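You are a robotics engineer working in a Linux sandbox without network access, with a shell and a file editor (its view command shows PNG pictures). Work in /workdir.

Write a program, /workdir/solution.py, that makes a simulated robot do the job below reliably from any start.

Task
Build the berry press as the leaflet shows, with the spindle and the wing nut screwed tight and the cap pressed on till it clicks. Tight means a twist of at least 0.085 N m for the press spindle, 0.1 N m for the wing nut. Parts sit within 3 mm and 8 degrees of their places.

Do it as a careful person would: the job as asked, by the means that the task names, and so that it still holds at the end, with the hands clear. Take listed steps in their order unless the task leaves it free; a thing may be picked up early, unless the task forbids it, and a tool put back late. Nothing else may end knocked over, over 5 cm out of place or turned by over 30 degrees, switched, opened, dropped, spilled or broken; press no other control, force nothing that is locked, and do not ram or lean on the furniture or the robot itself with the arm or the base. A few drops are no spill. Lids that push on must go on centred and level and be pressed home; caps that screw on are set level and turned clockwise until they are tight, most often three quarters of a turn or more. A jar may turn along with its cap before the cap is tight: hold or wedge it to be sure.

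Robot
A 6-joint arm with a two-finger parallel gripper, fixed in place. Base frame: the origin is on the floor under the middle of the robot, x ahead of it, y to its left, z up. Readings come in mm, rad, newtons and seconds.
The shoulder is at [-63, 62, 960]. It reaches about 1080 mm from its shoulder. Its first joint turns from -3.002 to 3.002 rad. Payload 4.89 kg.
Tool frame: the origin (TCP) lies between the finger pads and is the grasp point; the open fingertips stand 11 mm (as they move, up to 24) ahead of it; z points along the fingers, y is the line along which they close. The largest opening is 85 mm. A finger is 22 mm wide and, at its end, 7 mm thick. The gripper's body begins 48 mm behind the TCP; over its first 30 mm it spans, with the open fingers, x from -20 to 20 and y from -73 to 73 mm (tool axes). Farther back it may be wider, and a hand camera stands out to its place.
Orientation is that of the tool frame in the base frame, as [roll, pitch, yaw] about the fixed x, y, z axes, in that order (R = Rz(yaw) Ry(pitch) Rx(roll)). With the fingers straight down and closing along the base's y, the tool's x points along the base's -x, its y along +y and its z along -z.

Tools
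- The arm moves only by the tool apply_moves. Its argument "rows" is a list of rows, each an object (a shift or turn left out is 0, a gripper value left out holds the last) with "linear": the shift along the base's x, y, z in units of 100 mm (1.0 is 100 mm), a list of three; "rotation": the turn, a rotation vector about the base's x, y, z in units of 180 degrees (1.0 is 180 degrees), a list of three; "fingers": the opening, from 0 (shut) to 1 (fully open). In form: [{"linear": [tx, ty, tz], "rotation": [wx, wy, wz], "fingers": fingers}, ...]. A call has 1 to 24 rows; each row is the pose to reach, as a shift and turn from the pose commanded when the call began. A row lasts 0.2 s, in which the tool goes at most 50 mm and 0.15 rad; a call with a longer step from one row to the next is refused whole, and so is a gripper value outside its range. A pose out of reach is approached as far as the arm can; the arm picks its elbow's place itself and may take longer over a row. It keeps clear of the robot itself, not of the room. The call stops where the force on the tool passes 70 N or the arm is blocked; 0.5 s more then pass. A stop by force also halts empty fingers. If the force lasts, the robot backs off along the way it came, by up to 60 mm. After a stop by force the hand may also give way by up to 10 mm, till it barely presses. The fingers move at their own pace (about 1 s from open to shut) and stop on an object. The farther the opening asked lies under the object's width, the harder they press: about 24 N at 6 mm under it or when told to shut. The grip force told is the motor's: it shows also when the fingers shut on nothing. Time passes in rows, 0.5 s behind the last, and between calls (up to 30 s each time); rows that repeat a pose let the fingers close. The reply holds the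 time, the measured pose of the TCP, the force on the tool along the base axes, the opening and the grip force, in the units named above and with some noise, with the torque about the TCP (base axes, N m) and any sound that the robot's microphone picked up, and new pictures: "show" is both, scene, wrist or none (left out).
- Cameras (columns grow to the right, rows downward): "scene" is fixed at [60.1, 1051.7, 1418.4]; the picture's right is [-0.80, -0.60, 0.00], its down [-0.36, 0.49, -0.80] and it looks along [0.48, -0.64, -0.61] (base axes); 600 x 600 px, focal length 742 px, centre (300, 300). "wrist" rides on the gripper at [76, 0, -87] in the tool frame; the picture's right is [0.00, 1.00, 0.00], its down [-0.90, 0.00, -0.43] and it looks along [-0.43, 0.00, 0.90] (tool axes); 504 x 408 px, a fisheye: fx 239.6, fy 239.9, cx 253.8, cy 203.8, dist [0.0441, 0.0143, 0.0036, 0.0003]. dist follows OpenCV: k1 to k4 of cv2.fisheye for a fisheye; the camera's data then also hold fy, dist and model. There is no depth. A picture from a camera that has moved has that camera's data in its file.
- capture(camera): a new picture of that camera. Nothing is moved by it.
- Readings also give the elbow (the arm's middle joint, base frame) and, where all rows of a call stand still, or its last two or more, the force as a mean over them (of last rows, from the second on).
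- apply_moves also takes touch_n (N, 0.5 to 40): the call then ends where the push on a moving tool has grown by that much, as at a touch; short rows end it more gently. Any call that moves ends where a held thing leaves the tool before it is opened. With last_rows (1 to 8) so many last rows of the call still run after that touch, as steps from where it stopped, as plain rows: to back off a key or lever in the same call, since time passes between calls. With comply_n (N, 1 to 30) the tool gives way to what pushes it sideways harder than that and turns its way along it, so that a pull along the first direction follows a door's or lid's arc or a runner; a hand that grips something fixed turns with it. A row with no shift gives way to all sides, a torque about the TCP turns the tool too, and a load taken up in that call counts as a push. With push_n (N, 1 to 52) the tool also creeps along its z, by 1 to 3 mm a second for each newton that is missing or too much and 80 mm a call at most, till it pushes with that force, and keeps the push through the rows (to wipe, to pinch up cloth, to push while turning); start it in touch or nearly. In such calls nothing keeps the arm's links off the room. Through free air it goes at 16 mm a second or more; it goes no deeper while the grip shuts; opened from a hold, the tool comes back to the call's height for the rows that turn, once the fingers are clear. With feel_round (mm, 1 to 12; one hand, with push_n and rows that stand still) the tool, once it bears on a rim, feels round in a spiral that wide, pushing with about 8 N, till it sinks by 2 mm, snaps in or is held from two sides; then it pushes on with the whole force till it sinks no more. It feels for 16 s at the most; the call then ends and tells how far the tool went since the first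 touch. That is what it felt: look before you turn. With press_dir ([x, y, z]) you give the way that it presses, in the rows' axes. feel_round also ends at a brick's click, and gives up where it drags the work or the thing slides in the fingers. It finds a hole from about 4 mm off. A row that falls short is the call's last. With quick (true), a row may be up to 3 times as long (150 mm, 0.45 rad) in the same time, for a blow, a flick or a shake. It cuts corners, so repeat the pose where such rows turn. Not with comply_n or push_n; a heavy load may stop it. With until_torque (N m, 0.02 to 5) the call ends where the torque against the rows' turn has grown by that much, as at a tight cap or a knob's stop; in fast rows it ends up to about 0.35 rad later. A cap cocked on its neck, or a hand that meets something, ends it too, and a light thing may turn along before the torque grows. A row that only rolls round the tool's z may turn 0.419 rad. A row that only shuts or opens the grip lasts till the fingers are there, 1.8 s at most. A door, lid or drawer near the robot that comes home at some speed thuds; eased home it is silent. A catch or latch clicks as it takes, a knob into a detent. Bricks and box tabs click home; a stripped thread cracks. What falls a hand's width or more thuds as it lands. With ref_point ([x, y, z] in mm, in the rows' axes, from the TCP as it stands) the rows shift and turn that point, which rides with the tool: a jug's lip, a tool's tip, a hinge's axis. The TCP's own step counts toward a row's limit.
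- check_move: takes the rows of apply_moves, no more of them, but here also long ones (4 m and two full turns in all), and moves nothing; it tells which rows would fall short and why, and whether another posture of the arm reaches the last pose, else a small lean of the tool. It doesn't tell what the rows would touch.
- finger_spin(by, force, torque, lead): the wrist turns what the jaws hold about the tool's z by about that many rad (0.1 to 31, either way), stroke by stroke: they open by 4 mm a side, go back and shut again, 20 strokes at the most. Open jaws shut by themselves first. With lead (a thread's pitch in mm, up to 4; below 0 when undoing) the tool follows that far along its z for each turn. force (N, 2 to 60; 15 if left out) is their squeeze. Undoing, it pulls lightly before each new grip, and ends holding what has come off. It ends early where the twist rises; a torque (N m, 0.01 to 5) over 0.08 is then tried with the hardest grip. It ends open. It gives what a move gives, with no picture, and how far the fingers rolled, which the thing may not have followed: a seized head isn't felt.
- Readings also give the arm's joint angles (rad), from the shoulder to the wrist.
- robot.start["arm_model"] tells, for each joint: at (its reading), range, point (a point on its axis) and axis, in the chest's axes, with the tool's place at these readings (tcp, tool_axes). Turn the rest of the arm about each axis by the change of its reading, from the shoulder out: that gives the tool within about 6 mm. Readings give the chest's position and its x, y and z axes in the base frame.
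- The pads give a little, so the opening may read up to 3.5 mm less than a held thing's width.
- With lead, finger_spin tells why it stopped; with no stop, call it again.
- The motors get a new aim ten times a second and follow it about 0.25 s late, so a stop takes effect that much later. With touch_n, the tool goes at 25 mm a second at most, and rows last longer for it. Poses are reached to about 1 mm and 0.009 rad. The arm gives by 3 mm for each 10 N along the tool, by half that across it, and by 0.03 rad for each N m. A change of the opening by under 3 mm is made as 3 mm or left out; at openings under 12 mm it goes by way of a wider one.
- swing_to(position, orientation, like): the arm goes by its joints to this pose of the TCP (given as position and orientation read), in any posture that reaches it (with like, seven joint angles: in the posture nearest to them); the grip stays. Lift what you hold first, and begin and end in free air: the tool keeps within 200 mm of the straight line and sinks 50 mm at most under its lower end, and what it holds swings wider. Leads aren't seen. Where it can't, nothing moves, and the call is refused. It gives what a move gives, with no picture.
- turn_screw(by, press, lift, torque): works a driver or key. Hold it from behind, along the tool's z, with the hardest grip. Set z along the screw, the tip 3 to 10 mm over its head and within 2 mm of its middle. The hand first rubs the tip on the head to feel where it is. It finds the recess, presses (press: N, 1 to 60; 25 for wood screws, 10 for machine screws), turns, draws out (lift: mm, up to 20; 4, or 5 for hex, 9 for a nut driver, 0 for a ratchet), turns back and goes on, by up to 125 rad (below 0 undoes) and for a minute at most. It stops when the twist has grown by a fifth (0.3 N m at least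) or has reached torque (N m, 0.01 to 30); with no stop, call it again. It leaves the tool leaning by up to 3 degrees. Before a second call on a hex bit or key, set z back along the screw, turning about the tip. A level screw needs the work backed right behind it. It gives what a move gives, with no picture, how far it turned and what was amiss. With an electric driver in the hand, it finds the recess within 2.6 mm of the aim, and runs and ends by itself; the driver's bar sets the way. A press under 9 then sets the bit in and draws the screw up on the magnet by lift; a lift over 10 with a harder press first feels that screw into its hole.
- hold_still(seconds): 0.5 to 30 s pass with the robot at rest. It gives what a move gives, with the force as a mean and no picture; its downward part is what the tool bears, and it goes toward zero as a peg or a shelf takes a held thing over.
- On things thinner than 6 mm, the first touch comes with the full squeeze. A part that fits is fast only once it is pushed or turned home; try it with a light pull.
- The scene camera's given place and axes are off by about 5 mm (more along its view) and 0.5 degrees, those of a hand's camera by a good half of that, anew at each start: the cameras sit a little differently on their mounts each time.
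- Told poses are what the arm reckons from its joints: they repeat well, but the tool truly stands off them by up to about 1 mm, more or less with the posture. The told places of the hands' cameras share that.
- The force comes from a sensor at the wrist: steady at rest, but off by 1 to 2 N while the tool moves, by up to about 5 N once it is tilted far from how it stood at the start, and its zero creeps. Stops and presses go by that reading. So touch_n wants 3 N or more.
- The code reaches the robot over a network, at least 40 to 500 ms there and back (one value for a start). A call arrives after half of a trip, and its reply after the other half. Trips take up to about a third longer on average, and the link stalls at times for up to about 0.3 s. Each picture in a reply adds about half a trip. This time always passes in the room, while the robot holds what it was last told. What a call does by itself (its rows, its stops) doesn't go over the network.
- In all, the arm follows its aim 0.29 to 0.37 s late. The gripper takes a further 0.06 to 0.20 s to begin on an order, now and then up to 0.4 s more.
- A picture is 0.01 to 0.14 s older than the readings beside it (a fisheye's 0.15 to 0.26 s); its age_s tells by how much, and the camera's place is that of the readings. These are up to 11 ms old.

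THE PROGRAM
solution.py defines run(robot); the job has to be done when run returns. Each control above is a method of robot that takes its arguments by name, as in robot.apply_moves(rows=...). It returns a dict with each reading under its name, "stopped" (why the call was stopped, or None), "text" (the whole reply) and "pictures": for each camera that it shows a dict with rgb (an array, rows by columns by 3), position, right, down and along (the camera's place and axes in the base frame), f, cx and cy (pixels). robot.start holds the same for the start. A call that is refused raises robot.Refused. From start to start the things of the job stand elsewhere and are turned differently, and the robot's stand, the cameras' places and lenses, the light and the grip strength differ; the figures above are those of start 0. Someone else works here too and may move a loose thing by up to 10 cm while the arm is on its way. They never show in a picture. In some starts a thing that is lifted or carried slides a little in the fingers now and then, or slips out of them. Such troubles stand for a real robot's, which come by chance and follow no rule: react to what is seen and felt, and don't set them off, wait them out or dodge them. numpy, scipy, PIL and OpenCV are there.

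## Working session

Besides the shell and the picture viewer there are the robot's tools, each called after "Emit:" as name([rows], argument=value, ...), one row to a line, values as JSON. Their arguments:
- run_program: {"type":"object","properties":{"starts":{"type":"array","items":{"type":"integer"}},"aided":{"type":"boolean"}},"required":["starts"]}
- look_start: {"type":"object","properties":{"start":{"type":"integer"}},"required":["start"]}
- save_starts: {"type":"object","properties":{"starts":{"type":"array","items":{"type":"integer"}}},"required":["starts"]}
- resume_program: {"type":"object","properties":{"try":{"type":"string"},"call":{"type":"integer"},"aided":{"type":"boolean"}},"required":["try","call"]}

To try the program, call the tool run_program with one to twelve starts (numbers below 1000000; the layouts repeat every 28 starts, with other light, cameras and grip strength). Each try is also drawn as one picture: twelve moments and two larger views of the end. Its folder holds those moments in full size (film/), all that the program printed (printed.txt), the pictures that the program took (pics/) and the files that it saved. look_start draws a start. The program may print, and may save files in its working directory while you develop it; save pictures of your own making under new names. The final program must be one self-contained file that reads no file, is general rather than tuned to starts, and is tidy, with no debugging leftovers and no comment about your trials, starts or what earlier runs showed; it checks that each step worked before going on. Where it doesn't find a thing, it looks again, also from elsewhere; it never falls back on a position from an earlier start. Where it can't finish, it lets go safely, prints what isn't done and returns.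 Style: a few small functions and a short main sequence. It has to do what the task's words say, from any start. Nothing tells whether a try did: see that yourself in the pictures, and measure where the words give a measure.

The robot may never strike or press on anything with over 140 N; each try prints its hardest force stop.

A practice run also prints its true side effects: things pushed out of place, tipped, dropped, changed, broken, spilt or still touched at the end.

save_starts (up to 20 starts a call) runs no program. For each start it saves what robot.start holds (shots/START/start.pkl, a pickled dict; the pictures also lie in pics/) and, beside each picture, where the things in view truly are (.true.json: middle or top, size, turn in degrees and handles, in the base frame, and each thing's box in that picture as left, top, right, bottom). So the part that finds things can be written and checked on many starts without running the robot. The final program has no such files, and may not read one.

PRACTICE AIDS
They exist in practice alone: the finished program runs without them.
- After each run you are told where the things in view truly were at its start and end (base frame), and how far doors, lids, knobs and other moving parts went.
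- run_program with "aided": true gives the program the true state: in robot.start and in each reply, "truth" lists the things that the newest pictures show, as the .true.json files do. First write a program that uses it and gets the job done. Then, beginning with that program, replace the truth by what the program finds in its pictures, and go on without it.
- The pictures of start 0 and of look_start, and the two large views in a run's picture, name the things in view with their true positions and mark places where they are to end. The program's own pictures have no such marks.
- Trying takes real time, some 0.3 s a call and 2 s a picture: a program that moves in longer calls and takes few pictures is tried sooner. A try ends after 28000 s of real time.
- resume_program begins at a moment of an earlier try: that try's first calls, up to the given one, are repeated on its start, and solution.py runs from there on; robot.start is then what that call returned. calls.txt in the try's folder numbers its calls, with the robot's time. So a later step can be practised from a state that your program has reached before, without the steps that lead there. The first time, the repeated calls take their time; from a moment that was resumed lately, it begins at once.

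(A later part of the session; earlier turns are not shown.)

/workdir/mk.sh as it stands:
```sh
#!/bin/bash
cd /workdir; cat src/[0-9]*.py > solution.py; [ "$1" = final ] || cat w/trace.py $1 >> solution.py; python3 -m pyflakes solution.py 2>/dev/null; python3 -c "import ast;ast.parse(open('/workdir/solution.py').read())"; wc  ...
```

Emit:
run_program(starts=[170,177,180,187,174,184], aided=true)

```text
start 170: the program ran to its end; ended at 799 s after 311 calls; force stops 0; side effects: none; picture: runs/044_start170/film.png
truly, at the start (base frame, mm): iron press pan middle [539.0, 530.0, 769.0], turned -60.0 degrees; oak stave middle [475.0, 850.0, 785.0], turned 0.0 degrees; oak stave middle [475.0, 805.0, 785.0], turned 0.0 degrees; oak stave middle [475.0, 760.0, 785.0], turned 0.0 degrees; oak stave middle [475.0, 715.0, 785.0], turned 0.0 degrees; oak stave middle [475.0, 670.0, 785.0], turned 0.0 degrees; oak stave middle [535.0, 850.0, 785.0], turned 0.0 degrees; oak stave middle [535.0, 805.0, 785.0], turned 0.0 degrees; oak stave middle [535.0, 760.0, 785.0], turned 0.0 degrees; oak stave middle [535.0, 715.0, 785.0], turned 0.0 degrees; oak stave middle [535.0, 670.0, 785.0], turned 0.0 degrees; steel hoop middle [645.0, 760.0, 757.0], turned -90.0 degrees; pressing plate middle [628.0, 125.0, 779.0], turned -80.0 degrees; pressing block middle [550.0, 355.0, 757.0], turned -90.0 degrees; pressing block middle [445.0, 359.0, 757.0], turned -133.0 degrees; thrust washer middle [436.0, 296.0, 754.0], turned 14.0 degrees
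truly, at the end (base frame, mm): iron press pan middle [539.0, 530.0, 769.0], turned -60.0 degrees; oak stave middle [573.0, 494.0, 809.0], turned -150.0 degrees; oak stave middle [552.0, 583.0, 809.0], turned -5.0 degrees; oak stave middle [516.0, 499.0, 809.0], turned -42.0 degrees; oak stave middle [580.0, 571.0, 809.0], turned -41.0 degrees; oak stave middle [501.0, 524.0, 809.0], turned 102.0 degrees; oak stave middle [587.0, 850.0, 757.0], turned -85.0 degrees; oak stave middle [595.0, 546.0, 809.0], turned -78.0 degrees; oak stave middle [504.0, 554.0, 809.0], turned 66.0 degrees; oak stave middle [593.0, 515.0, 809.0], turned 67.0 degrees; oak stave middle [523.0, 577.0, 809.0], turned 31.0 degrees; steel hoop middle [645.0, 760.0, 757.0], turned -90.0 degrees; pressing plate middle [628.0, 125.0, 779.0], turned -80.0 degrees; pressing block middle [550.0, 355.0, 757.0], turned -90.0 degrees; pressing block middle [445.0, 359.0, 757.0], turned -133.0 degrees; thrust washer middle [436.0, 296.0, 754.0], turned 14.0 degrees
Trying again: the stave slipped out of the fingers.
Trying again: the stave slipped out of the fingers.
Trying again: the arm stopped on its way (None).
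Trying again: the arm stopped on its way (None).
Trying again: the arm stopped on its way (None).
Trying again: the arm stopped on its way (None).
Trying again: the arm stopped on its way (None).
Trying again: the arm stopped on its way (None).
Trying again: the arm stopped on its way (None).
Trying again: the arm stopped on its way (None).
Stopped: the stave could not be fitted. Not done: stave, hoop, spindle, plate, block, block, washer, wing nut, cap.

start 177: the program ran to its end; ended at 699 s after 323 calls; force stops 0; side effects: none; picture: runs/044_start177/film.png
truly, at the start (base frame, mm): iron press pan middle [393.0, 592.0, 769.0], turned 102.0 degrees; oak stave middle [375.0, 900.0, 785.0], turned 0.0 degrees; oak stave middle [375.0, 855.0, 785.0], turned 0.0 degrees; oak stave middle [375.0, 810.0, 785.0], turned 0.0 degrees; oak stave middle [375.0, 765.0, 785.0], turned 0.0 degrees; oak stave middle [375.0, 720.0, 785.0], turned 0.0 degrees; oak stave middle [435.0, 900.0, 785.0], turned 0.0 degrees; oak stave middle [435.0, 855.0, 785.0], turned 0.0 degrees; oak stave middle [435.0, 810.0, 785.0], turned 0.0 degrees; oak stave middle [435.0, 765.0, 785.0], turned 0.0 degrees; oak stave middle [435.0, 720.0, 785.0], turned 0.0 degrees; steel hoop middle [545.0, 810.0, 757.0], turned -90.0 degrees; pressing plate middle [555.0, 310.0, 783.0], turned -90.0 degrees; pressing block middle [450.0, 405.0, 757.0], turned -90.0 degrees; pressing block middle [345.0, 397.0, 757.0], turned 167.0 degrees; thrust washer middle [373.0, 182.0, 744.0], turned -82.0 degrees
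truly, at the end (base frame, mm): iron press pan middle [393.0, 592.0, 769.0], turned 102.0 degrees; oak stave middle [373.0, 638.0, 809.0], turned 11.0 degrees; oak stave middle [431.0, 585.0, 809.0], turned 84.0 degrees; oak stave middle [363.0, 546.0, 809.0], turned -24.0 degrees; oak stave middle [347.0, 623.0, 809.0], turned 48.0 degrees; oak stave middle [393.0, 543.0, 809.0], turned 12.0 degrees; oak stave middle [403.0, 635.0, 809.0], turned 156.0 degrees; oak stave middle [335.0, 595.0, 809.0], turned -96.0 degrees; oak stave middle [419.0, 558.0, 809.0], turned 48.0 degrees; oak stave middle [425.0, 614.0, 809.0], turned 120.0 degrees; oak stave middle [340.0, 566.0, 809.0], turned 120.0 degrees; steel hoop middle [545.0, 810.0, 757.0], turned -90.0 degrees; pressing plate middle [555.0, 310.0, 783.0], turned -90.0 degrees; pressing block middle [450.0, 405.0, 757.0], turned -90.0 degrees; pressing block middle [345.0, 397.0, 757.0], turned 167.0 degrees; thrust washer middle [373.0, 182.0, 744.0], turned -82.0 degrees
Trying again: the stave slipped out of the fingers.
Trying again: the stave slipped out of the fingers.
Stopped: end of test. Not done: hoop, spindle, plate, block, block, washer, wing nut, cap.

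start 180: the program ran to its end; ended at 882 s after 352 calls; force stops 0; side effects: none; picture: runs/044_start180/film.png
truly, at the start (base frame, mm): iron press pan middle [605.0, 470.0, 769.0], turned -90.0 degrees; oak stave middle [475.0, 800.0, 785.0], turned 0.0 degrees; oak stave middle [475.0, 755.0, 785.0], turned 0.0 degrees; oak stave middle [475.0, 710.0, 785.0], turned 0.0 degrees; oak stave middle [475.0, 665.0, 785.0], turned 0.0 degrees; oak stave middle [475.0, 620.0, 785.0], turned 0.0 degrees; oak stave middle [535.0, 800.0, 785.0], turned 0.0 degrees; oak stave middle [535.0, 755.0, 785.0], turned 0.0 degrees; oak stave middle [535.0, 710.0, 785.0], turned 0.0 degrees; oak stave middle [535.0, 665.0, 785.0], turned 0.0 degrees; oak stave middle [535.0, 620.0, 785.0], turned 0.0 degrees; steel hoop middle [443.0, 482.0, 757.0], turned 86.0 degrees; pressing plate middle [655.0, 210.0, 783.0], turned -90.0 degrees; pressing block middle [550.0, 305.0, 757.0], turned -90.0 degrees; pressing block middle [480.0, 305.0, 757.0], turned -90.0 degrees; thrust washer middle [704.0, 81.0, 744.0], turned -179.0 degrees
truly, at the end (base frame, mm): iron press pan middle [605.0, 470.0, 769.0], turned -90.0 degrees; oak stave middle [615.0, 421.0, 809.0], turned 1.0 degrees; oak stave middle [661.0, 455.0, 809.0], turned 72.0 degrees; oak stave middle [587.0, 509.0, 809.0], turned 36.0 degrees; oak stave middle [643.0, 430.0, 809.0], turned 36.0 degrees; oak stave middle [615.0, 518.0, 809.0], turned 0.0 degrees; oak stave middle [586.0, 431.0, 809.0], turned 144.0 degrees; oak stave middle [569.0, 485.0, 809.0], turned -108.0 degrees; oak stave middle [644.0, 509.0, 809.0], turned -36.0 degrees; oak stave middle [569.0, 455.0, 809.0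], turned 108.0 degrees; oak stave middle [662.0, 485.0, 809.0], turned 108.0 degrees; steel hoop middle [443.0, 482.0, 757.0], turned 86.0 degrees; pressing plate middle [655.0, 210.0, 783.0], turned -90.0 degrees; pressing block middle [550.0, 305.0, 757.0], turned -90.0 degrees; pressing block middle [480.0, 305.0, 757.0], turned -90.0 degrees; thrust washer middle [704.0, 81.0, 744.0], turned -179.0 degrees
Trying again: the stave slipped out of the fingers.
Trying again: the stave slipped out of the fingers.
Stopped: end of test. Not done: hoop, spindle, plate, block, block, washer, wing nut, cap.

start 187: the program ran to its end; ended at 1261 s after 519 calls; force stops 0; side effects: none; picture: runs/044_start187/film.png
truly, at the start (base frame, mm): iron press pan middle [489.0, 573.0, 769.0], turned 137.0 degrees; oak stave middle [399.0, 902.0, 785.0], turned 2.0 degrees; oak stave middle [400.0, 857.0, 785.0], turned 2.0 degrees; oak stave middle [402.0, 812.0, 785.0], turned 2.0 degrees; oak stave middle [403.0, 767.0, 785.0], turned 2.0 degrees; oak stave middle [405.0, 722.0, 785.0], turned 2.0 degrees; oak stave middle [459.0, 904.0, 785.0], turned 2.0 degrees; oak stave middle [460.0, 859.0, 785.0], turned 2.0 degrees; oak stave middle [462.0, 814.0, 785.0], turned 2.0 degrees; oak stave middle [463.0, 769.0, 785.0], turned 2.0 degrees; oak stave middle [465.0, 724.0, 785.0], turned 2.0 degrees; steel hoop middle [572.0, 818.0, 757.0], turned -88.0 degrees; pressing plate middle [598.0, 318.0, 783.0], turned -88.0 degrees; pressing block middle [490.0, 410.0, 757.0], turned -88.0 degrees; pressing block middle [395.0, 378.0, 757.0], turned 56.0 degrees; thrust washer middle [467.0, 200.0, 752.0], turned -6.0 degrees
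truly, at the end (base frame, mm): iron press pan middle [489.0, 573.0, 769.0], turned 137.0 degrees; oak stave middle [447.0, 599.0, 809.0], turned -133.0 degrees; oak stave middle [441.0, 542.0, 809.0], turned -61.0 degrees; oak stave middle [531.0, 560.0, 809.0], turned 84.0 degrees; oak stave middle [503.0, 610.0, 809.0], turned -25.0 degrees; oak stave middle [462.0, 522.0, 809.0], turned -25.0 degrees; oak stave middle [473.0, 613.0, 809.0], turned -169.0 degrees; oak stave middle [519.0, 533.0, 809.0], turned 47.0 degrees; oak stave middle [525.0, 589.0, 809.0], turned -61.0 degrees; oak stave middle [492.0, 519.0, 809.0], turned 12.0 degrees; oak stave middle [434.0, 572.0, 809.0], turned 84.0 degrees; steel hoop middle [572.0, 818.0, 757.0], turned -88.0 degrees; pressing plate middle [598.0, 318.0, 783.0], turned -88.0 degrees; pressing block middle [490.0, 410.0, 757.0], turned -88.0 degrees; pressing block middle [395.0, 378.0, 757.0], turned 56.0 degrees; thrust washer middle [467.0, 198.0, 751.0], turned -6.0 degrees
Trying again: the stave slipped out of the fingers.
Trying again: the stave slipped out of the fingers.
Trying again: the stave did not go in.
Trying again: the stave slipped out of the fingers.
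Trying again: the stave did not go in.
Trying again: the stave has moved.
Trying again: the stave has moved.
Stopped: end of test. Not done: hoop, spindle, plate, block, block, washer, wing nut, cap.

start 174: the program ran to its end; ended at 1005 s after 426 calls; force stops 0; side effects: none; picture: runs/044_start174/film.png
truly, at the start (base frame, mm): iron press pan middle [529.0, 539.0, 769.0], turned -63.0 degrees; oak stave middle [475.0, 850.0, 785.0], turned 0.0 degrees; oak stave middle [475.0, 805.0, 785.0], turned 0.0 degrees; oak stave middle [475.0, 760.0, 785.0], turned 0.0 degrees; oak stave middle [475.0, 715.0, 785.0], turned 0.0 degrees; oak stave middle [475.0, 670.0, 785.0], turned 0.0 degrees; oak stave middle [535.0, 850.0, 785.0], turned 0.0 degrees; oak stave middle [535.0, 805.0, 785.0], turned 0.0 degrees; oak stave middle [535.0, 760.0, 785.0], turned 0.0 degrees; oak stave middle [535.0, 715.0, 785.0], turned 0.0 degrees; oak stave middle [535.0, 670.0, 785.0], turned 0.0 degrees; steel hoop middle [645.0, 760.0, 757.0], turned -90.0 degrees; pressing plate middle [655.0, 260.0, 783.0], turned -90.0 degrees; pressing block middle [550.0, 355.0, 757.0], turned -90.0 degrees; pressing block middle [447.0, 385.0, 757.0], turned 28.0 degrees; thrust washer middle [575.0, 77.0, 744.0], turned -22.0 degrees
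truly, at the end (base frame, mm): iron press pan middle [529.0, 538.0, 769.0], turned -63.0 degrees; oak stave middle [586.0, 550.0, 809.0], turned -81.0 degrees; oak stave middle [490.0, 536.0, 809.0], turned -81.0 degrees; oak stave middle [546.0, 591.0, 809.0], turned -9.0 degrees; oak stave middle [516.0, 586.0, 809.0], turned 27.0 degrees; oak stave middle [504.0, 509.0, 809.0], turned -46.0 degrees; oak stave middle [530.0, 495.0, 809.0], turned -9.0 degrees; oak stave middle [581.0, 521.0, 809.0], turned 63.0 degrees; oak stave middle [573.0, 576.0, 809.0], turned -45.0 degrees; oak stave middle [560.0, 499.0, 809.0], turned 27.0 degrees; oak stave middle [495.0, 565.0, 809.0], turned 63.0 degrees; steel hoop middle [649.0, 734.0, 757.0], turned -117.0 degrees; pressing plate middle [655.0, 260.0, 783.0], turned -90.0 degrees; pressing block middle [550.0, 355.0, 757.0], turned -90.0 degrees; pressing block middle [447.0, 385.0, 757.0], turned 28.0 degrees; thrust washer middle [575.0, 77.0, 744.0], turned -22.0 degrees
Trying again: the stave slipped out of the fingers.
Trying again: the stave slipped out of the fingers.
Stopped: end of test. Not done: hoop, spindle, plate, block, block, washer, wing nut, cap.

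start 184: the program ran to its end; ended at 988 s after 425 calls; force stops 0; side effects: none; picture: runs/044_start184/film.png
truly, at the start (base frame, mm): iron press pan middle [485.0, 465.0, 769.0], turned -89.0 degrees; oak stave middle [459.0, 754.0, 785.0], turned 0.0 degrees; oak stave middle [459.0, 709.0, 785.0], turned 0.0 degrees; oak stave middle [459.0, 664.0, 785.0], turned 0.0 degrees; oak stave middle [459.0, 619.0, 785.0], turned 0.0 degrees; oak stave middle [459.0, 574.0, 785.0], turned 0.0 degrees; oak stave middle [519.0, 754.0, 785.0], turned 0.0 degrees; oak stave middle [519.0, 709.0, 785.0], turned 0.0 degrees; oak stave middle [519.0, 664.0, 785.0], turned 0.0 degrees; oak stave middle [519.0, 619.0, 785.0], turned 0.0 degrees; oak stave middle [519.0, 574.0, 785.0], turned 0.0 degrees; steel hoop middle [629.0, 664.0, 757.0], turned -90.0 degrees; pressing plate middle [639.0, 164.0, 783.0], turned -90.0 degrees; pressing block middle [534.0, 259.0, 757.0], turned -90.0 degrees; pressing block middle [464.0, 259.0, 757.0], turned -90.0 degrees; thrust washer middle [637.0, 56.0, 754.0], turned -171.0 degrees
truly, at the end (base frame, mm): iron press pan middle [485.0, 465.0, 769.0], turned -89.0 degrees; oak stave middle [467.0, 426.0, 809.0], turned 145.0 degrees; oak stave middle [542.0, 451.0, 809.0], turned 73.0 degrees; oak stave middle [466.0, 504.0, 809.0], turned 37.0 degrees; oak stave middle [524.0, 427.0, 809.0], turned 37.0 degrees; oak stave middle [495.0, 514.0, 809.0], turned 1.0 degrees; oak stave middle [449.0, 480.0, 809.0], turned -107.0 degrees; oak stave middle [496.0, 417.0, 809.0], turned 1.0 degrees; oak stave middle [524.0, 505.0, 809.0], turned 145.0 degrees; oak stave middle [449.0, 450.0,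 809.0], turned 109.0 degrees; oak stave middle [541.0, 481.0, 809.0], turned 109.0 degrees; steel hoop middle [629.0, 664.0, 757.0], turned -90.0 degrees; pressing plate middle [639.0, 164.0, 783.0], turned -90.0 degrees; pressing block middle [534.0, 259.0, 757.0], turned -90.0 degrees; pressing block middle [464.0, 259.0, 757.0], turned -90.0 degrees; thrust washer middle [637.0, 56.0, 754.0], turned -171.0 degrees
Trying again: the stave slipped out of the fingers.
Trying again: the stave slipped out of the fingers.
Stopped: end of test. Not done: hoop, spindle, plate, block, block, washer, wing nut, cap.
```

```bash
cd /workdir && tail -60 runs/044_start170/trace.txt | cut -c1-260
```

```text
[ 566.5 c217] measure True stave [535.9 669.7 749.9] yaw 89.9 tilt 0.0 s 0.33 d[ 0.3  0.1 -0.1] r[0.  0.  0.6] [0.3, 0.41]
[ 566.5 c217]   grip w 9  yaw -0 lean 0 gap 10.0 | yaw 30 lean 0 gap 5.9 | cost 0 1 0
[ 571.6 c219]   stayed stave True d[-0.1 -0.4  0. ] r[0.  0.  0.2] s 0.35
[ 575.2 c220]   feel 0.3  [-0.2 -0.3] F [-0.1, -0.1, 0.3] o 23.2
[ 583.6 c224]   stayed pan True d[-0.3  0.   0. ] r[0.  0.  0.2] s 0.39
[ 586.1 c225]   load stave d[-0.4 -0.   0.3] tilt 0
[ 592.1 c226]   feel 2.9 touch [0.2 0.1] F [0.4, 0.1, 1.2] o 8.8
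[ 602.0 c232]   SITS stave True d[ 0.5 -0.7 -0.9] r[-0.   0.1 -0.3] s 0.38
[ 608.4 c236] measure True stave [475.7 669.6 750. ] yaw 89.6 tilt 0.0 s 0.33 d[ 0.3  0.3 -0.1] r[0.  0.  0.5] [0.31, 0.36]
[ 608.4 c236]   grip w 9  yaw -0 lean 0 gap 10.0 | yaw 102 lean 0 gap 5.9 | cost 0 1 0
[ 614.2 c238]   stayed stave True d[ 0.3 -0.6  0. ] r[0.  0.  0.5] s 0.36
[ 617.9 c239]   feel 0.7  [ 0.1 -0.3] F [-0.2, -0.6, 0.1] o 22.8
[ 627.5 c243]   stayed pan True d[-0.4  0.1  0. ] r[0.  0.  0.1] s 0.36
[ 630.0 c244]   load stave d[-0.6 -0.2  0.1] tilt 1
[ 635.3 c245]   feel 16.7 touch [0.1 0.4] F [0.6, -0.3, 1.0] o 8.8
[ 638.0 c246]    call apply_moves {'push_n': 10, 'press_dir': [0, 0, -1]} stopped: None heard: None [501.6, 524.6, 862.6] F [0.4, -0.4, 0.1] T [0.09, 0.08, 0.01] o 8.8 []
[ 640.1 c247]   feel 2.8 touch [0.1 0.2] F [0.4, -0.2, 0.6] o 8.8
[ 651.2 c253]   SITS stave True d[-0.5 -0.4  0.3] r[-0.2  0.   0.6] s 0.46
[ 659.1 c257]   mark False stave [554.  846.9 754.4] yaw 5.3 tilt 85.4 s 0.47 
[ 659.1 c257] measure True stave [554.  846.9 754.4] yaw 5.3 tilt 85.4 s 0.47 d[0.  0.1 0.2] r[ 0. -0. -0.] [0.44, 0.48]
[ 659.1 c257]   grip w 22  yaw -175 lean 40 gap -49.3 | yaw -90 lean 45 gap 9.5 | cost 1 61514 26845
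[ 659.1 c257]   grip w 22  yaw -175 lean 17 gap 2.4 | yaw -0 lean 17 gap 2.0 | cost 40 1947 42
Trying again: the arm stopped on its way (None).
[ 678.9 c264]   mark False stave [553.9 846.9 754.5] yaw 5.3 tilt 85.4 s 0.46 
[ 678.9 c264] measure True stave [553.9 846.9 754.5] yaw 5.3 tilt 85.4 s 0.46 d[-0.1 -0.  -0.1] r[ 0.1 -0.  -0. ] [0.45, 0.44]
[ 678.9 c264]   grip w 22  yaw -175 lean 40 gap -49.0 | yaw -90 lean 45 gap 9.5 | cost 1 61395 26707
[ 678.9 c264]   grip w 22  yaw 5 lean 17 gap 2.5 | yaw 180 lean 17 gap 2.0 | cost 40 1945 41
Trying again: the arm stopped on its way (None).
[ 695.1 c271]   mark False stave [553.9 846.8 754.3] yaw 5.3 tilt 85.4 s 0.46 
[ 695.1 c271] measure True stave [553.9 846.8 754.3] yaw 5.3 tilt 85.4 s 0.46 d[ 0.2 -0.  -0. ] r[-0.  0.  0.] [0.45, 0.45]
[ 695.1 c271]   grip w 22  yaw -175 lean 40 gap -49.2 | yaw -90 lean 45 gap 9.5 | cost 1 61421 26797
[ 695.1 c271]   grip w 22  yaw -175 lean 17 gap 2.3 | yaw -0 lean 17 gap 2.0 | cost 40 1941 43
Trying again: the arm stopped on its way (None).
[ 714.7 c278]   mark False stave [553.7 846.8 754.4] yaw 5.3 tilt 85.4 s 0.46 
[ 714.7 c278] measure True stave [553.7 846.8 754.4] yaw 5.3 tilt 85.4 s 0.46 d[-0.2 -0.  -0.2] r[-0. -0.  0.] [0.44, 0.46]
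[ 714.7 c278]   grip w 22  yaw -175 lean 40 gap -49.1 | yaw -90 lean 45 gap 9.5 | cost 1 61414 26722
[ 714.7 c278]   grip w 22  yaw 5 lean 17 gap 2.5 | yaw 180 lean 17 gap 2.0 | cost 40 1927 42
Trying again: the arm stopped on its way (None).
[ 731.2 c285]   mark False stave [553.9 847.1 754.4] yaw 5.3 tilt 85.4 s 0.47 
[ 731.2 c285] measure True stave [553.9 847.1 754.4] yaw 5.3 tilt 85.4 s 0.47 d[0.1 0.2 0.2] r[ 0.  0. -0.] [0.44, 0.47]
[ 731.2 c285]   grip w 22  yaw -175 lean 40 gap -49.4 | yaw -90 lean 45 gap 9.5 | cost 1 61570 26892
[ 731.2 c285]   grip w 22  yaw -175 lean 17 gap 2.4 | yaw 0 lean 17 gap 2.0 | cost 40 1957 40
Trying again: the arm stopped on its way (None).
[ 750.5 c292]   mark False stave [553.8 846.9 754.4] yaw 5.2 tilt 85.4 s 0.46 
[ 750.5 c292] measure True stave [553.8 846.9 754.4] yaw 5.2 tilt 85.4 s 0.46 d[-0.  -0.2 -0.1] r[ 0.1  0.  -0. ] [0.43, 0.47]
[ 750.5 c292]   grip w 22  yaw -175 lean 40 gap -49.0 | yaw -90 lean 45 gap 9.5 | cost 1 61323 26669
[ 750.5 c292]   grip w 22  yaw 5 lean 17 gap 2.4 | yaw 180 lean 17 gap 2.0 | cost 40 1947 41
Trying again: the arm stopped on its way (None).
[ 766.5 c299]   mark False stave [553.7 846.8 754.4] yaw 5.3 tilt 85.4 s 0.47 
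[ 766.5 c299] measure True stave [553.7 846.8 754.4] yaw 5.3 tilt 85.4 s 0.47 d[-0.  -0.1 -0.1] r[-0.1 -0.   0. ] [0.46, 0.45]
[ 766.5 c299]   grip w 22  yaw -175 lean 40 gap -49.1 | yaw -90 lean 45 gap 9.5 | cost 1 61454 26759
[ 766.5 c299]   grip w 22  yaw -175 lean 17 gap 2.5 | yaw 0 lean 17 gap 2.0 | cost 40 1927 42
Trying again: the arm stopped on its way (None).
[ 785.9 c306]   mark False stave [553.8 847.  754.3] yaw 5.3 tilt 85.4 s 0.47 
[ 785.9 c306] measure True stave [553.8 847.  754.3] yaw 5.3 tilt 85.4 s 0.47 d[0.2 0.1 0.1] r[ 0. -0. -0.] [0.47, 0.45]
[ 785.9 c306]   grip w 22  yaw -175 lean 40 gap -49.3 | yaw -90 lean 45 gap 9.5 | cost 1 61477 26840
[ 785.9 c306]   grip w 22  yaw 5 lean 17 gap 2.3 | yaw 180 lean 17 gap 2.0 | cost 40 1944 42
Trying again: the arm stopped on its way (None).
Stopped: the stave could not be fitted. Not done: stave, hoop, spindle, plate, block, block, washer, wing nut, cap.
[ 798.6 c311] cpu 121 views 100
```

```bash
cd /workdir && cat w/lab.py && tail -30 runs/043_start180/trace.txt | cut -c1-260
```

```text
import glob, pickle, time, sys
exec(''.join(open(f).read() for f in sorted(glob.glob('/workdir/src/[0-9]*.py'))))
np.set_printoptions(precision=2, suppress=True, linewidth=170)
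KINDS={k.name:k for k in [k for g in KIT for k in g]+[PAN]}
def toolpose(d):
    T = np.eye(4); T[:3,:3] = Rotation.from_euler('xyz', d['orientation']).as_matrix(); T[:3,3] = d['position']; return T
def load(path):
    L = pickle.load(open(path + '/log.pkl', 'rb')); mount = np.eye(4)
    V = {n: View(d['pictures']['wrist'], Thing(gripper(round(d['opening'])), toolpose(d)), mount) for n, d in L if 'wrist' in d['pictures']}
    return V, dict(L), mount
class Log:
        L = pickle.load(open('/workdir/runs/' + path + '/log.pkl', 'rb'))
        s.raw = {e[1]: e for e in L if e[0] == 'view'}; s.calls = {e[1]: e for e in L if e[0] == 'call'}; s.ids = list(s.raw)
        s.old = int(path[:3]) <= 23; s.mount = s.raw[s.ids[-1]][5]['mount'].copy()
    def view(s, c):
        _, _, lens, pose, o, _ = s.raw[c]
        return View(dict(lens, rgb=cv2.imdecode(lens['rgb'], 1)), Thing(gripper(round(o)), pose), s.mount)
    def bench(s, c):
        _, _, _, pose, o, st = s.raw[c]; b = Bench.__new__(Bench)
        b.arm = type('A', (), dict(pose=pose, aim=pose, opening=o))()
        b.board = None if st['board'] is None else Thing(BOARD, st['board']); b.leaflet = b.board and Thing(LEAFLET, b.board.pose @ frame((273, 0, 0)))
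        b.pan = None if st['pan'] is None else Thing(PAN, st['pan'])
        fix = lambda n, p: p @ spin(PI / 2) if s.old and n == 'stave' else p
        b.loose = [Thing(KINDS[n], fix(n, p)) for n, p in st['loose']]
        for n, p in st['built']: p = fix(n, p); b.loose.append(Thing(KINDS[n], p)); b.build_in(b.loose[-1], p)
        b.truth = st.get('truth'); b.tried = []; b.holders = []
        l = st['load']; b.load = l and Load(KINDS[l[0]], l[1], width=l[2], taken_at=l[3])
        return b
def overlay(v, things, half=60, k=4, others=(), centre=None, label='', dots=True):
    uvs = [v.project(apply(t.pose, v.visible(t, others)[:, :3])) for t in things]
    uv = np.vstack(uvs) if uvs else np.zeros((0,2)); c = (uv.mean(0) if centre is None and len(uv) else np.array(centre if centre is not None else (252,204))).round()
    A = np.array([[k, 0, (half - c[0]) * k], [0, k, (half - c[1]) * k]], float)
    im = cv2.warpAffine(v.lens['rgb'][:, :, ::-1], A, (int(2 * half * k),) * 2, flags=cv2.INTER_CUBIC)
    for p in uv[:len(uv)*dots] @ A[:, :2].T + A[:, 2]: cv2.circle(im, tuple(np.round(p * 16).astype(int)), 16, (0, 255, 0), -1, cv2.LINE_AA, 4)
    cv2.putText(im, label, (5, 20), 0, 0.6, (0, 255, 255), 2)
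    return im
def sheet(ims, cols, path='/workdir/w/a.png'):
    ims = list(ims)
    while len(ims) % cols: ims.append(ims[0] * 0)
    cv2.imwrite(path, np.vstack([np.hstack(ims[i:i + cols]) for i in range(0, len(ims), cols)]))
def desc(t): return f"{t.kind.name:8s} {t.at.round(1)} yaw {np.degrees(yaw_of(t.pose)):6.1f} tilt {np.degrees(norm(lean_of(t.pose[:3,2]))):4.1f} s {t.score:.2f}"
def dm(a, b):
    m = inv(a) @ b
    return f"d{m[:3,3].round(1)} r{np.degrees(turn_of(m)).round(1)}"
[1307.9 c526]   stayed pan True d[ 0.1 -0.1  0. ] r[ 0.   0.  -0.1] s 0.45
[1310.0 c527]   load stave d[ 0.4  0.3 -0.2] tilt 0
[1316.0 c528]   feel 3.6 touch [ 0.1 -0.2] F [-0.3, -0.3, 0.9] o 8.8
[1325.8 c534]   SITS stave True d[ 0.4 -0.1  0.5] r[ 0.5 -0.4  0.3] s 0.45
[1357.8 c546]   mark False stave [472.4 754.7 770.3] yaw 89.2 tilt 104.2 s 0.45 
[1357.8 c546] measure True stave [472.4 754.7 770.3] yaw 89.2 tilt 104.2 s 0.45 d[0.1 0.6 0.3] r[ 1.4 -0.3  1.8] [0.5, 0.39]
[1357.8 c546]   grip w 9  yaw -1 lean 50 gap 7.4 | yaw 179 lean 54 gap 10.0 | cost 3 193 3
[1357.8 c546]   grip w 9  yaw -1 lean 0 gap 2.4 | yaw 30 lean 0 gap 10.0 | cost 8 1 30
[1363.6 c548]   stayed stave True d[-0.8 -0.   0.1] r[-0.   0.5  0.1] s 0.41
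[1367.3 c549]   feel -0.3  [0.2 0.4] F [-0.1, -0.1, 0.3] o 23.5
[1379.1 c553]   feel 2.1 touch [ 0.4 -0. ] F [0.0, -0.3, 0.4] o 8.8
[1388.1 c559]   mark False stave [659.1 688.7 759.2] yaw 120.3 tilt 89.3 s 0.47 
[1388.1 c559] measure True stave [659.1 688.7 759.2] yaw 120.3 tilt 89.3 s 0.47 d[-0.4 18.3 -0.7] r[15.1 -0.3 -0.1] [0.48, 0.43]
[1388.1 c559]   grip w 9  yaw 30 lean 50 gap 1.8 | yaw -0 lean 39 gap 10.0 | cost 1 0 39
[1393.4 c561]   stayed stave True d[ 0.4 -0.  -1.3] r[ 0.   0.1 -0. ] s 0.40
[1396.8 c562]   feel 0.1  [-0.3 -0.4] F [0.5, -2.6, 1.5] o 22.8
[1408.0 c566]   feel 10.1 touch [-0.   0.4] F [-0.8, 0.3, -1.9] o 8.8
[1410.6 c567]    call apply_moves {'push_n': 10, 'press_dir': [0, 0, -1]} stopped: None heard: None [490.6, 620.0, 828.1] F [-2.0, 0.0, 14.7] T [-0.09, 0.28, 0.07] o 8.8 []
[1421.5 c573] measure True stave [476.1 620.1 749.9] yaw 90.3 tilt 0.0 s 0.24 d[-0.1 -1.1  0.6] r[-0.1  0.1  0.4] [0.31, 0.29]
[1421.5 c573]   grip w 9  yaw -180 lean 0 gap 10.0 | yaw -36 lean 0 gap 5.9 | cost 0 2 0
[1428.8 c575]   stayed stave True d[-0.2 -0.5  0. ] r[ 0.   0.  -0.5] s 0.37
[1432.1 c576]   feel -0.1  [0.2 0.3] F [0.3, -0.4, 0.4] o 22.8
[1445.6 c581]   stayed pan True d[0.  0.3 0. ] r[ 0.   0.  -0.1] s 0.43
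[1447.7 c582]   load stave d[ 0.4 -0.3 -0.3] tilt 0
[1452.8 c583]   feel 18.0 touch [-0.3  0.5] F [-0.2, -0.4, 0.7] o 8.8
[1455.3 c584]    call apply_moves {'push_n': 10, 'press_dir': [0, 0, -1]} stopped: None heard: None [586.3, 430.7, 861.2] F [-2.1, 0.9, 0.8] T [0.22, 0.06, 0.0] o 8.8 []
[1457.2 c585]   feel 3.7 touch [-0.2  0. ] F [-0.3, -0.2, 0.9] o 8.8
[1467.7 c591]   SITS stave True d[0.2 0.1 0.3] r[-0.3  0.1 -0.4] s 0.43
Stopped: end of test. Not done: hoop, spindle, plate, block, block, washer, wing nut, cap.
[1470.8 c593] cpu 267 views 200
```

```bash
cd /workdir && rm -rf w/src_045 && cp -r src w/src_045 && ./mk.sh final && grep -n -i -E "truth|pickle|open\(|TRACE|FAULT|debug|start [0-9]|run 0" solution.py; awk 'length>120' solution.py | wc -l; md5sum solution.py; sed -n 345,402p solution.py
```

```text
1431 solution.py
367:    def trace(self, pose, edges):
383:        pixels, normals = self.trace(pose, edges)
398:        pixels, normals = self.trace(pose, edges)
0
6d5b39641a288d108c442c14c148a177  solution.py
        size = np.array(self.image.shape[1::-1])
        offset = pixels - size / 2
        return (abs(offset) < size / 2 - 4).all(-1) & (norm(offset, axis=-1) < 0.51 * size[0])

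    def visible(self, thing, others=()):
        """The thing's edge samples, in its own frame, that nothing hides; foreshortened edges get fewer."""
        eye = self.camera[:3, 3]
        edges = own_edges(thing.kind, apply(inv(thing.pose), eye))
        points = apply(thing.pose, edges[:, :3])
        rays = points - eye
        lengths = norm(np.cross(edges[:, 3:] @ thing.pose[:3, :3].T, rays), axis=1) / norm(rays, axis=1)
        seen = self.in_frame(self.project(points)) & (np.diff(np.cumsum(lengths).round(), prepend=0) > 0)
        ray = thing.at - eye
        for other in (self.hand, *others):
            nearest = eye + ray * np.clip((other.at - eye) @ ray / (ray @ ray), 0, 1)
            if norm(other.at - nearest) > other.kind.radius + thing.kind.radius:
                continue
            back = inv(other.pose)
            for solid in other.kind.solids:
                seen[seen] = ~solid.hides(apply(back, points[seen]), apply(back, eye))
        return edges[seen]

    def trace(self, pose, edges):
        """Where the edge samples fall in the picture, and their normals there."""
        pixels = self.project(apply(pose, edges[:, :3]))
        along = self.project(apply(pose, edges[:, :3] + 0.2 * edges[:, 3:])) - pixels
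        return pixels, along[:, ::-1] * (-1, 1) / (norm(along, axis=1)[:, None] + 1e-9)

    def best_shift(self, pixels, normals, slide):
        """The shift, of up to slide pixels, that lays an outline best on the picture's edges."""
        pixels, normals = (a[::1 + len(a) // 300] for a in (pixels, normals))
        shifts = np.mgrid[-slide:slide + 1, -slide:slide + 1].reshape(2, -1).T
        support = (sample(self.edge_map, pixels + shifts[:, None]) * doubled_angle(normals)).sum((1, 2))
        support = cv2.GaussianBlur(support.reshape(2 * slide + 1, -1), (0, 0), 1.0).ravel()
        return shifts[np.argmax(support * (1 - 0.1 * norm(shifts, axis=1) / max(slide, 1)))]

    def snap(self, pose, edges, reach, slide):
        """The picture's edges nearest to the model's: their pixels, normals and weights."""
        pixels, normals = self.trace(pose, edges)
        pixels += self.best_shift(pixels, normals, slide)
        steps = np.arange(-reach - 1, reach + 1.01, 0.25)
        line = pixels[:, None] + normals[:, None] * steps[:, None]
        profile = sum(sample(self.image, line + k * normals[:, None, ::-1] * (1, -1)) for k in (-1, 0, 1)) / 3
        slope = norm(profile[:, 4:] - profile[:, :-4], axis=2)
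        before, here, after, steps = slope[:, :-2], slope[:, 1:-1], slope[:, 2:], steps[3:-3]
        peaks = np.sqrt(here) * (here >= before) * (here > after)
        pick = np.arange(len(edges)), np.argmax(peaks * np.exp(-(steps / reach) ** 2), 1)
        fine = (before - after)[pick] / np.minimum((before + after - 2 * here)[pick], -1e-6) / 8
        weights = (peaks[pick] / 4.5).clip(0, 1) ** 2 * 100 / (len(edges) + 30)
        return pixels + normals * (steps[pick[1]] + fine.clip(-0.25, 0.25))[:, None], normals, weights

    def shown(self, pose, edges):
        """For each edge sample, how well the picture shows an edge that runs the same way (-1 to 1), and that way."""
        pixels, normals = self.trace(pose, edges)
        ways = doubled_angle(normals)
        return (sample(self.edge_map, pixels[None])[0] * ways).sum(1), ways

    def support(self, pose, edges):
```

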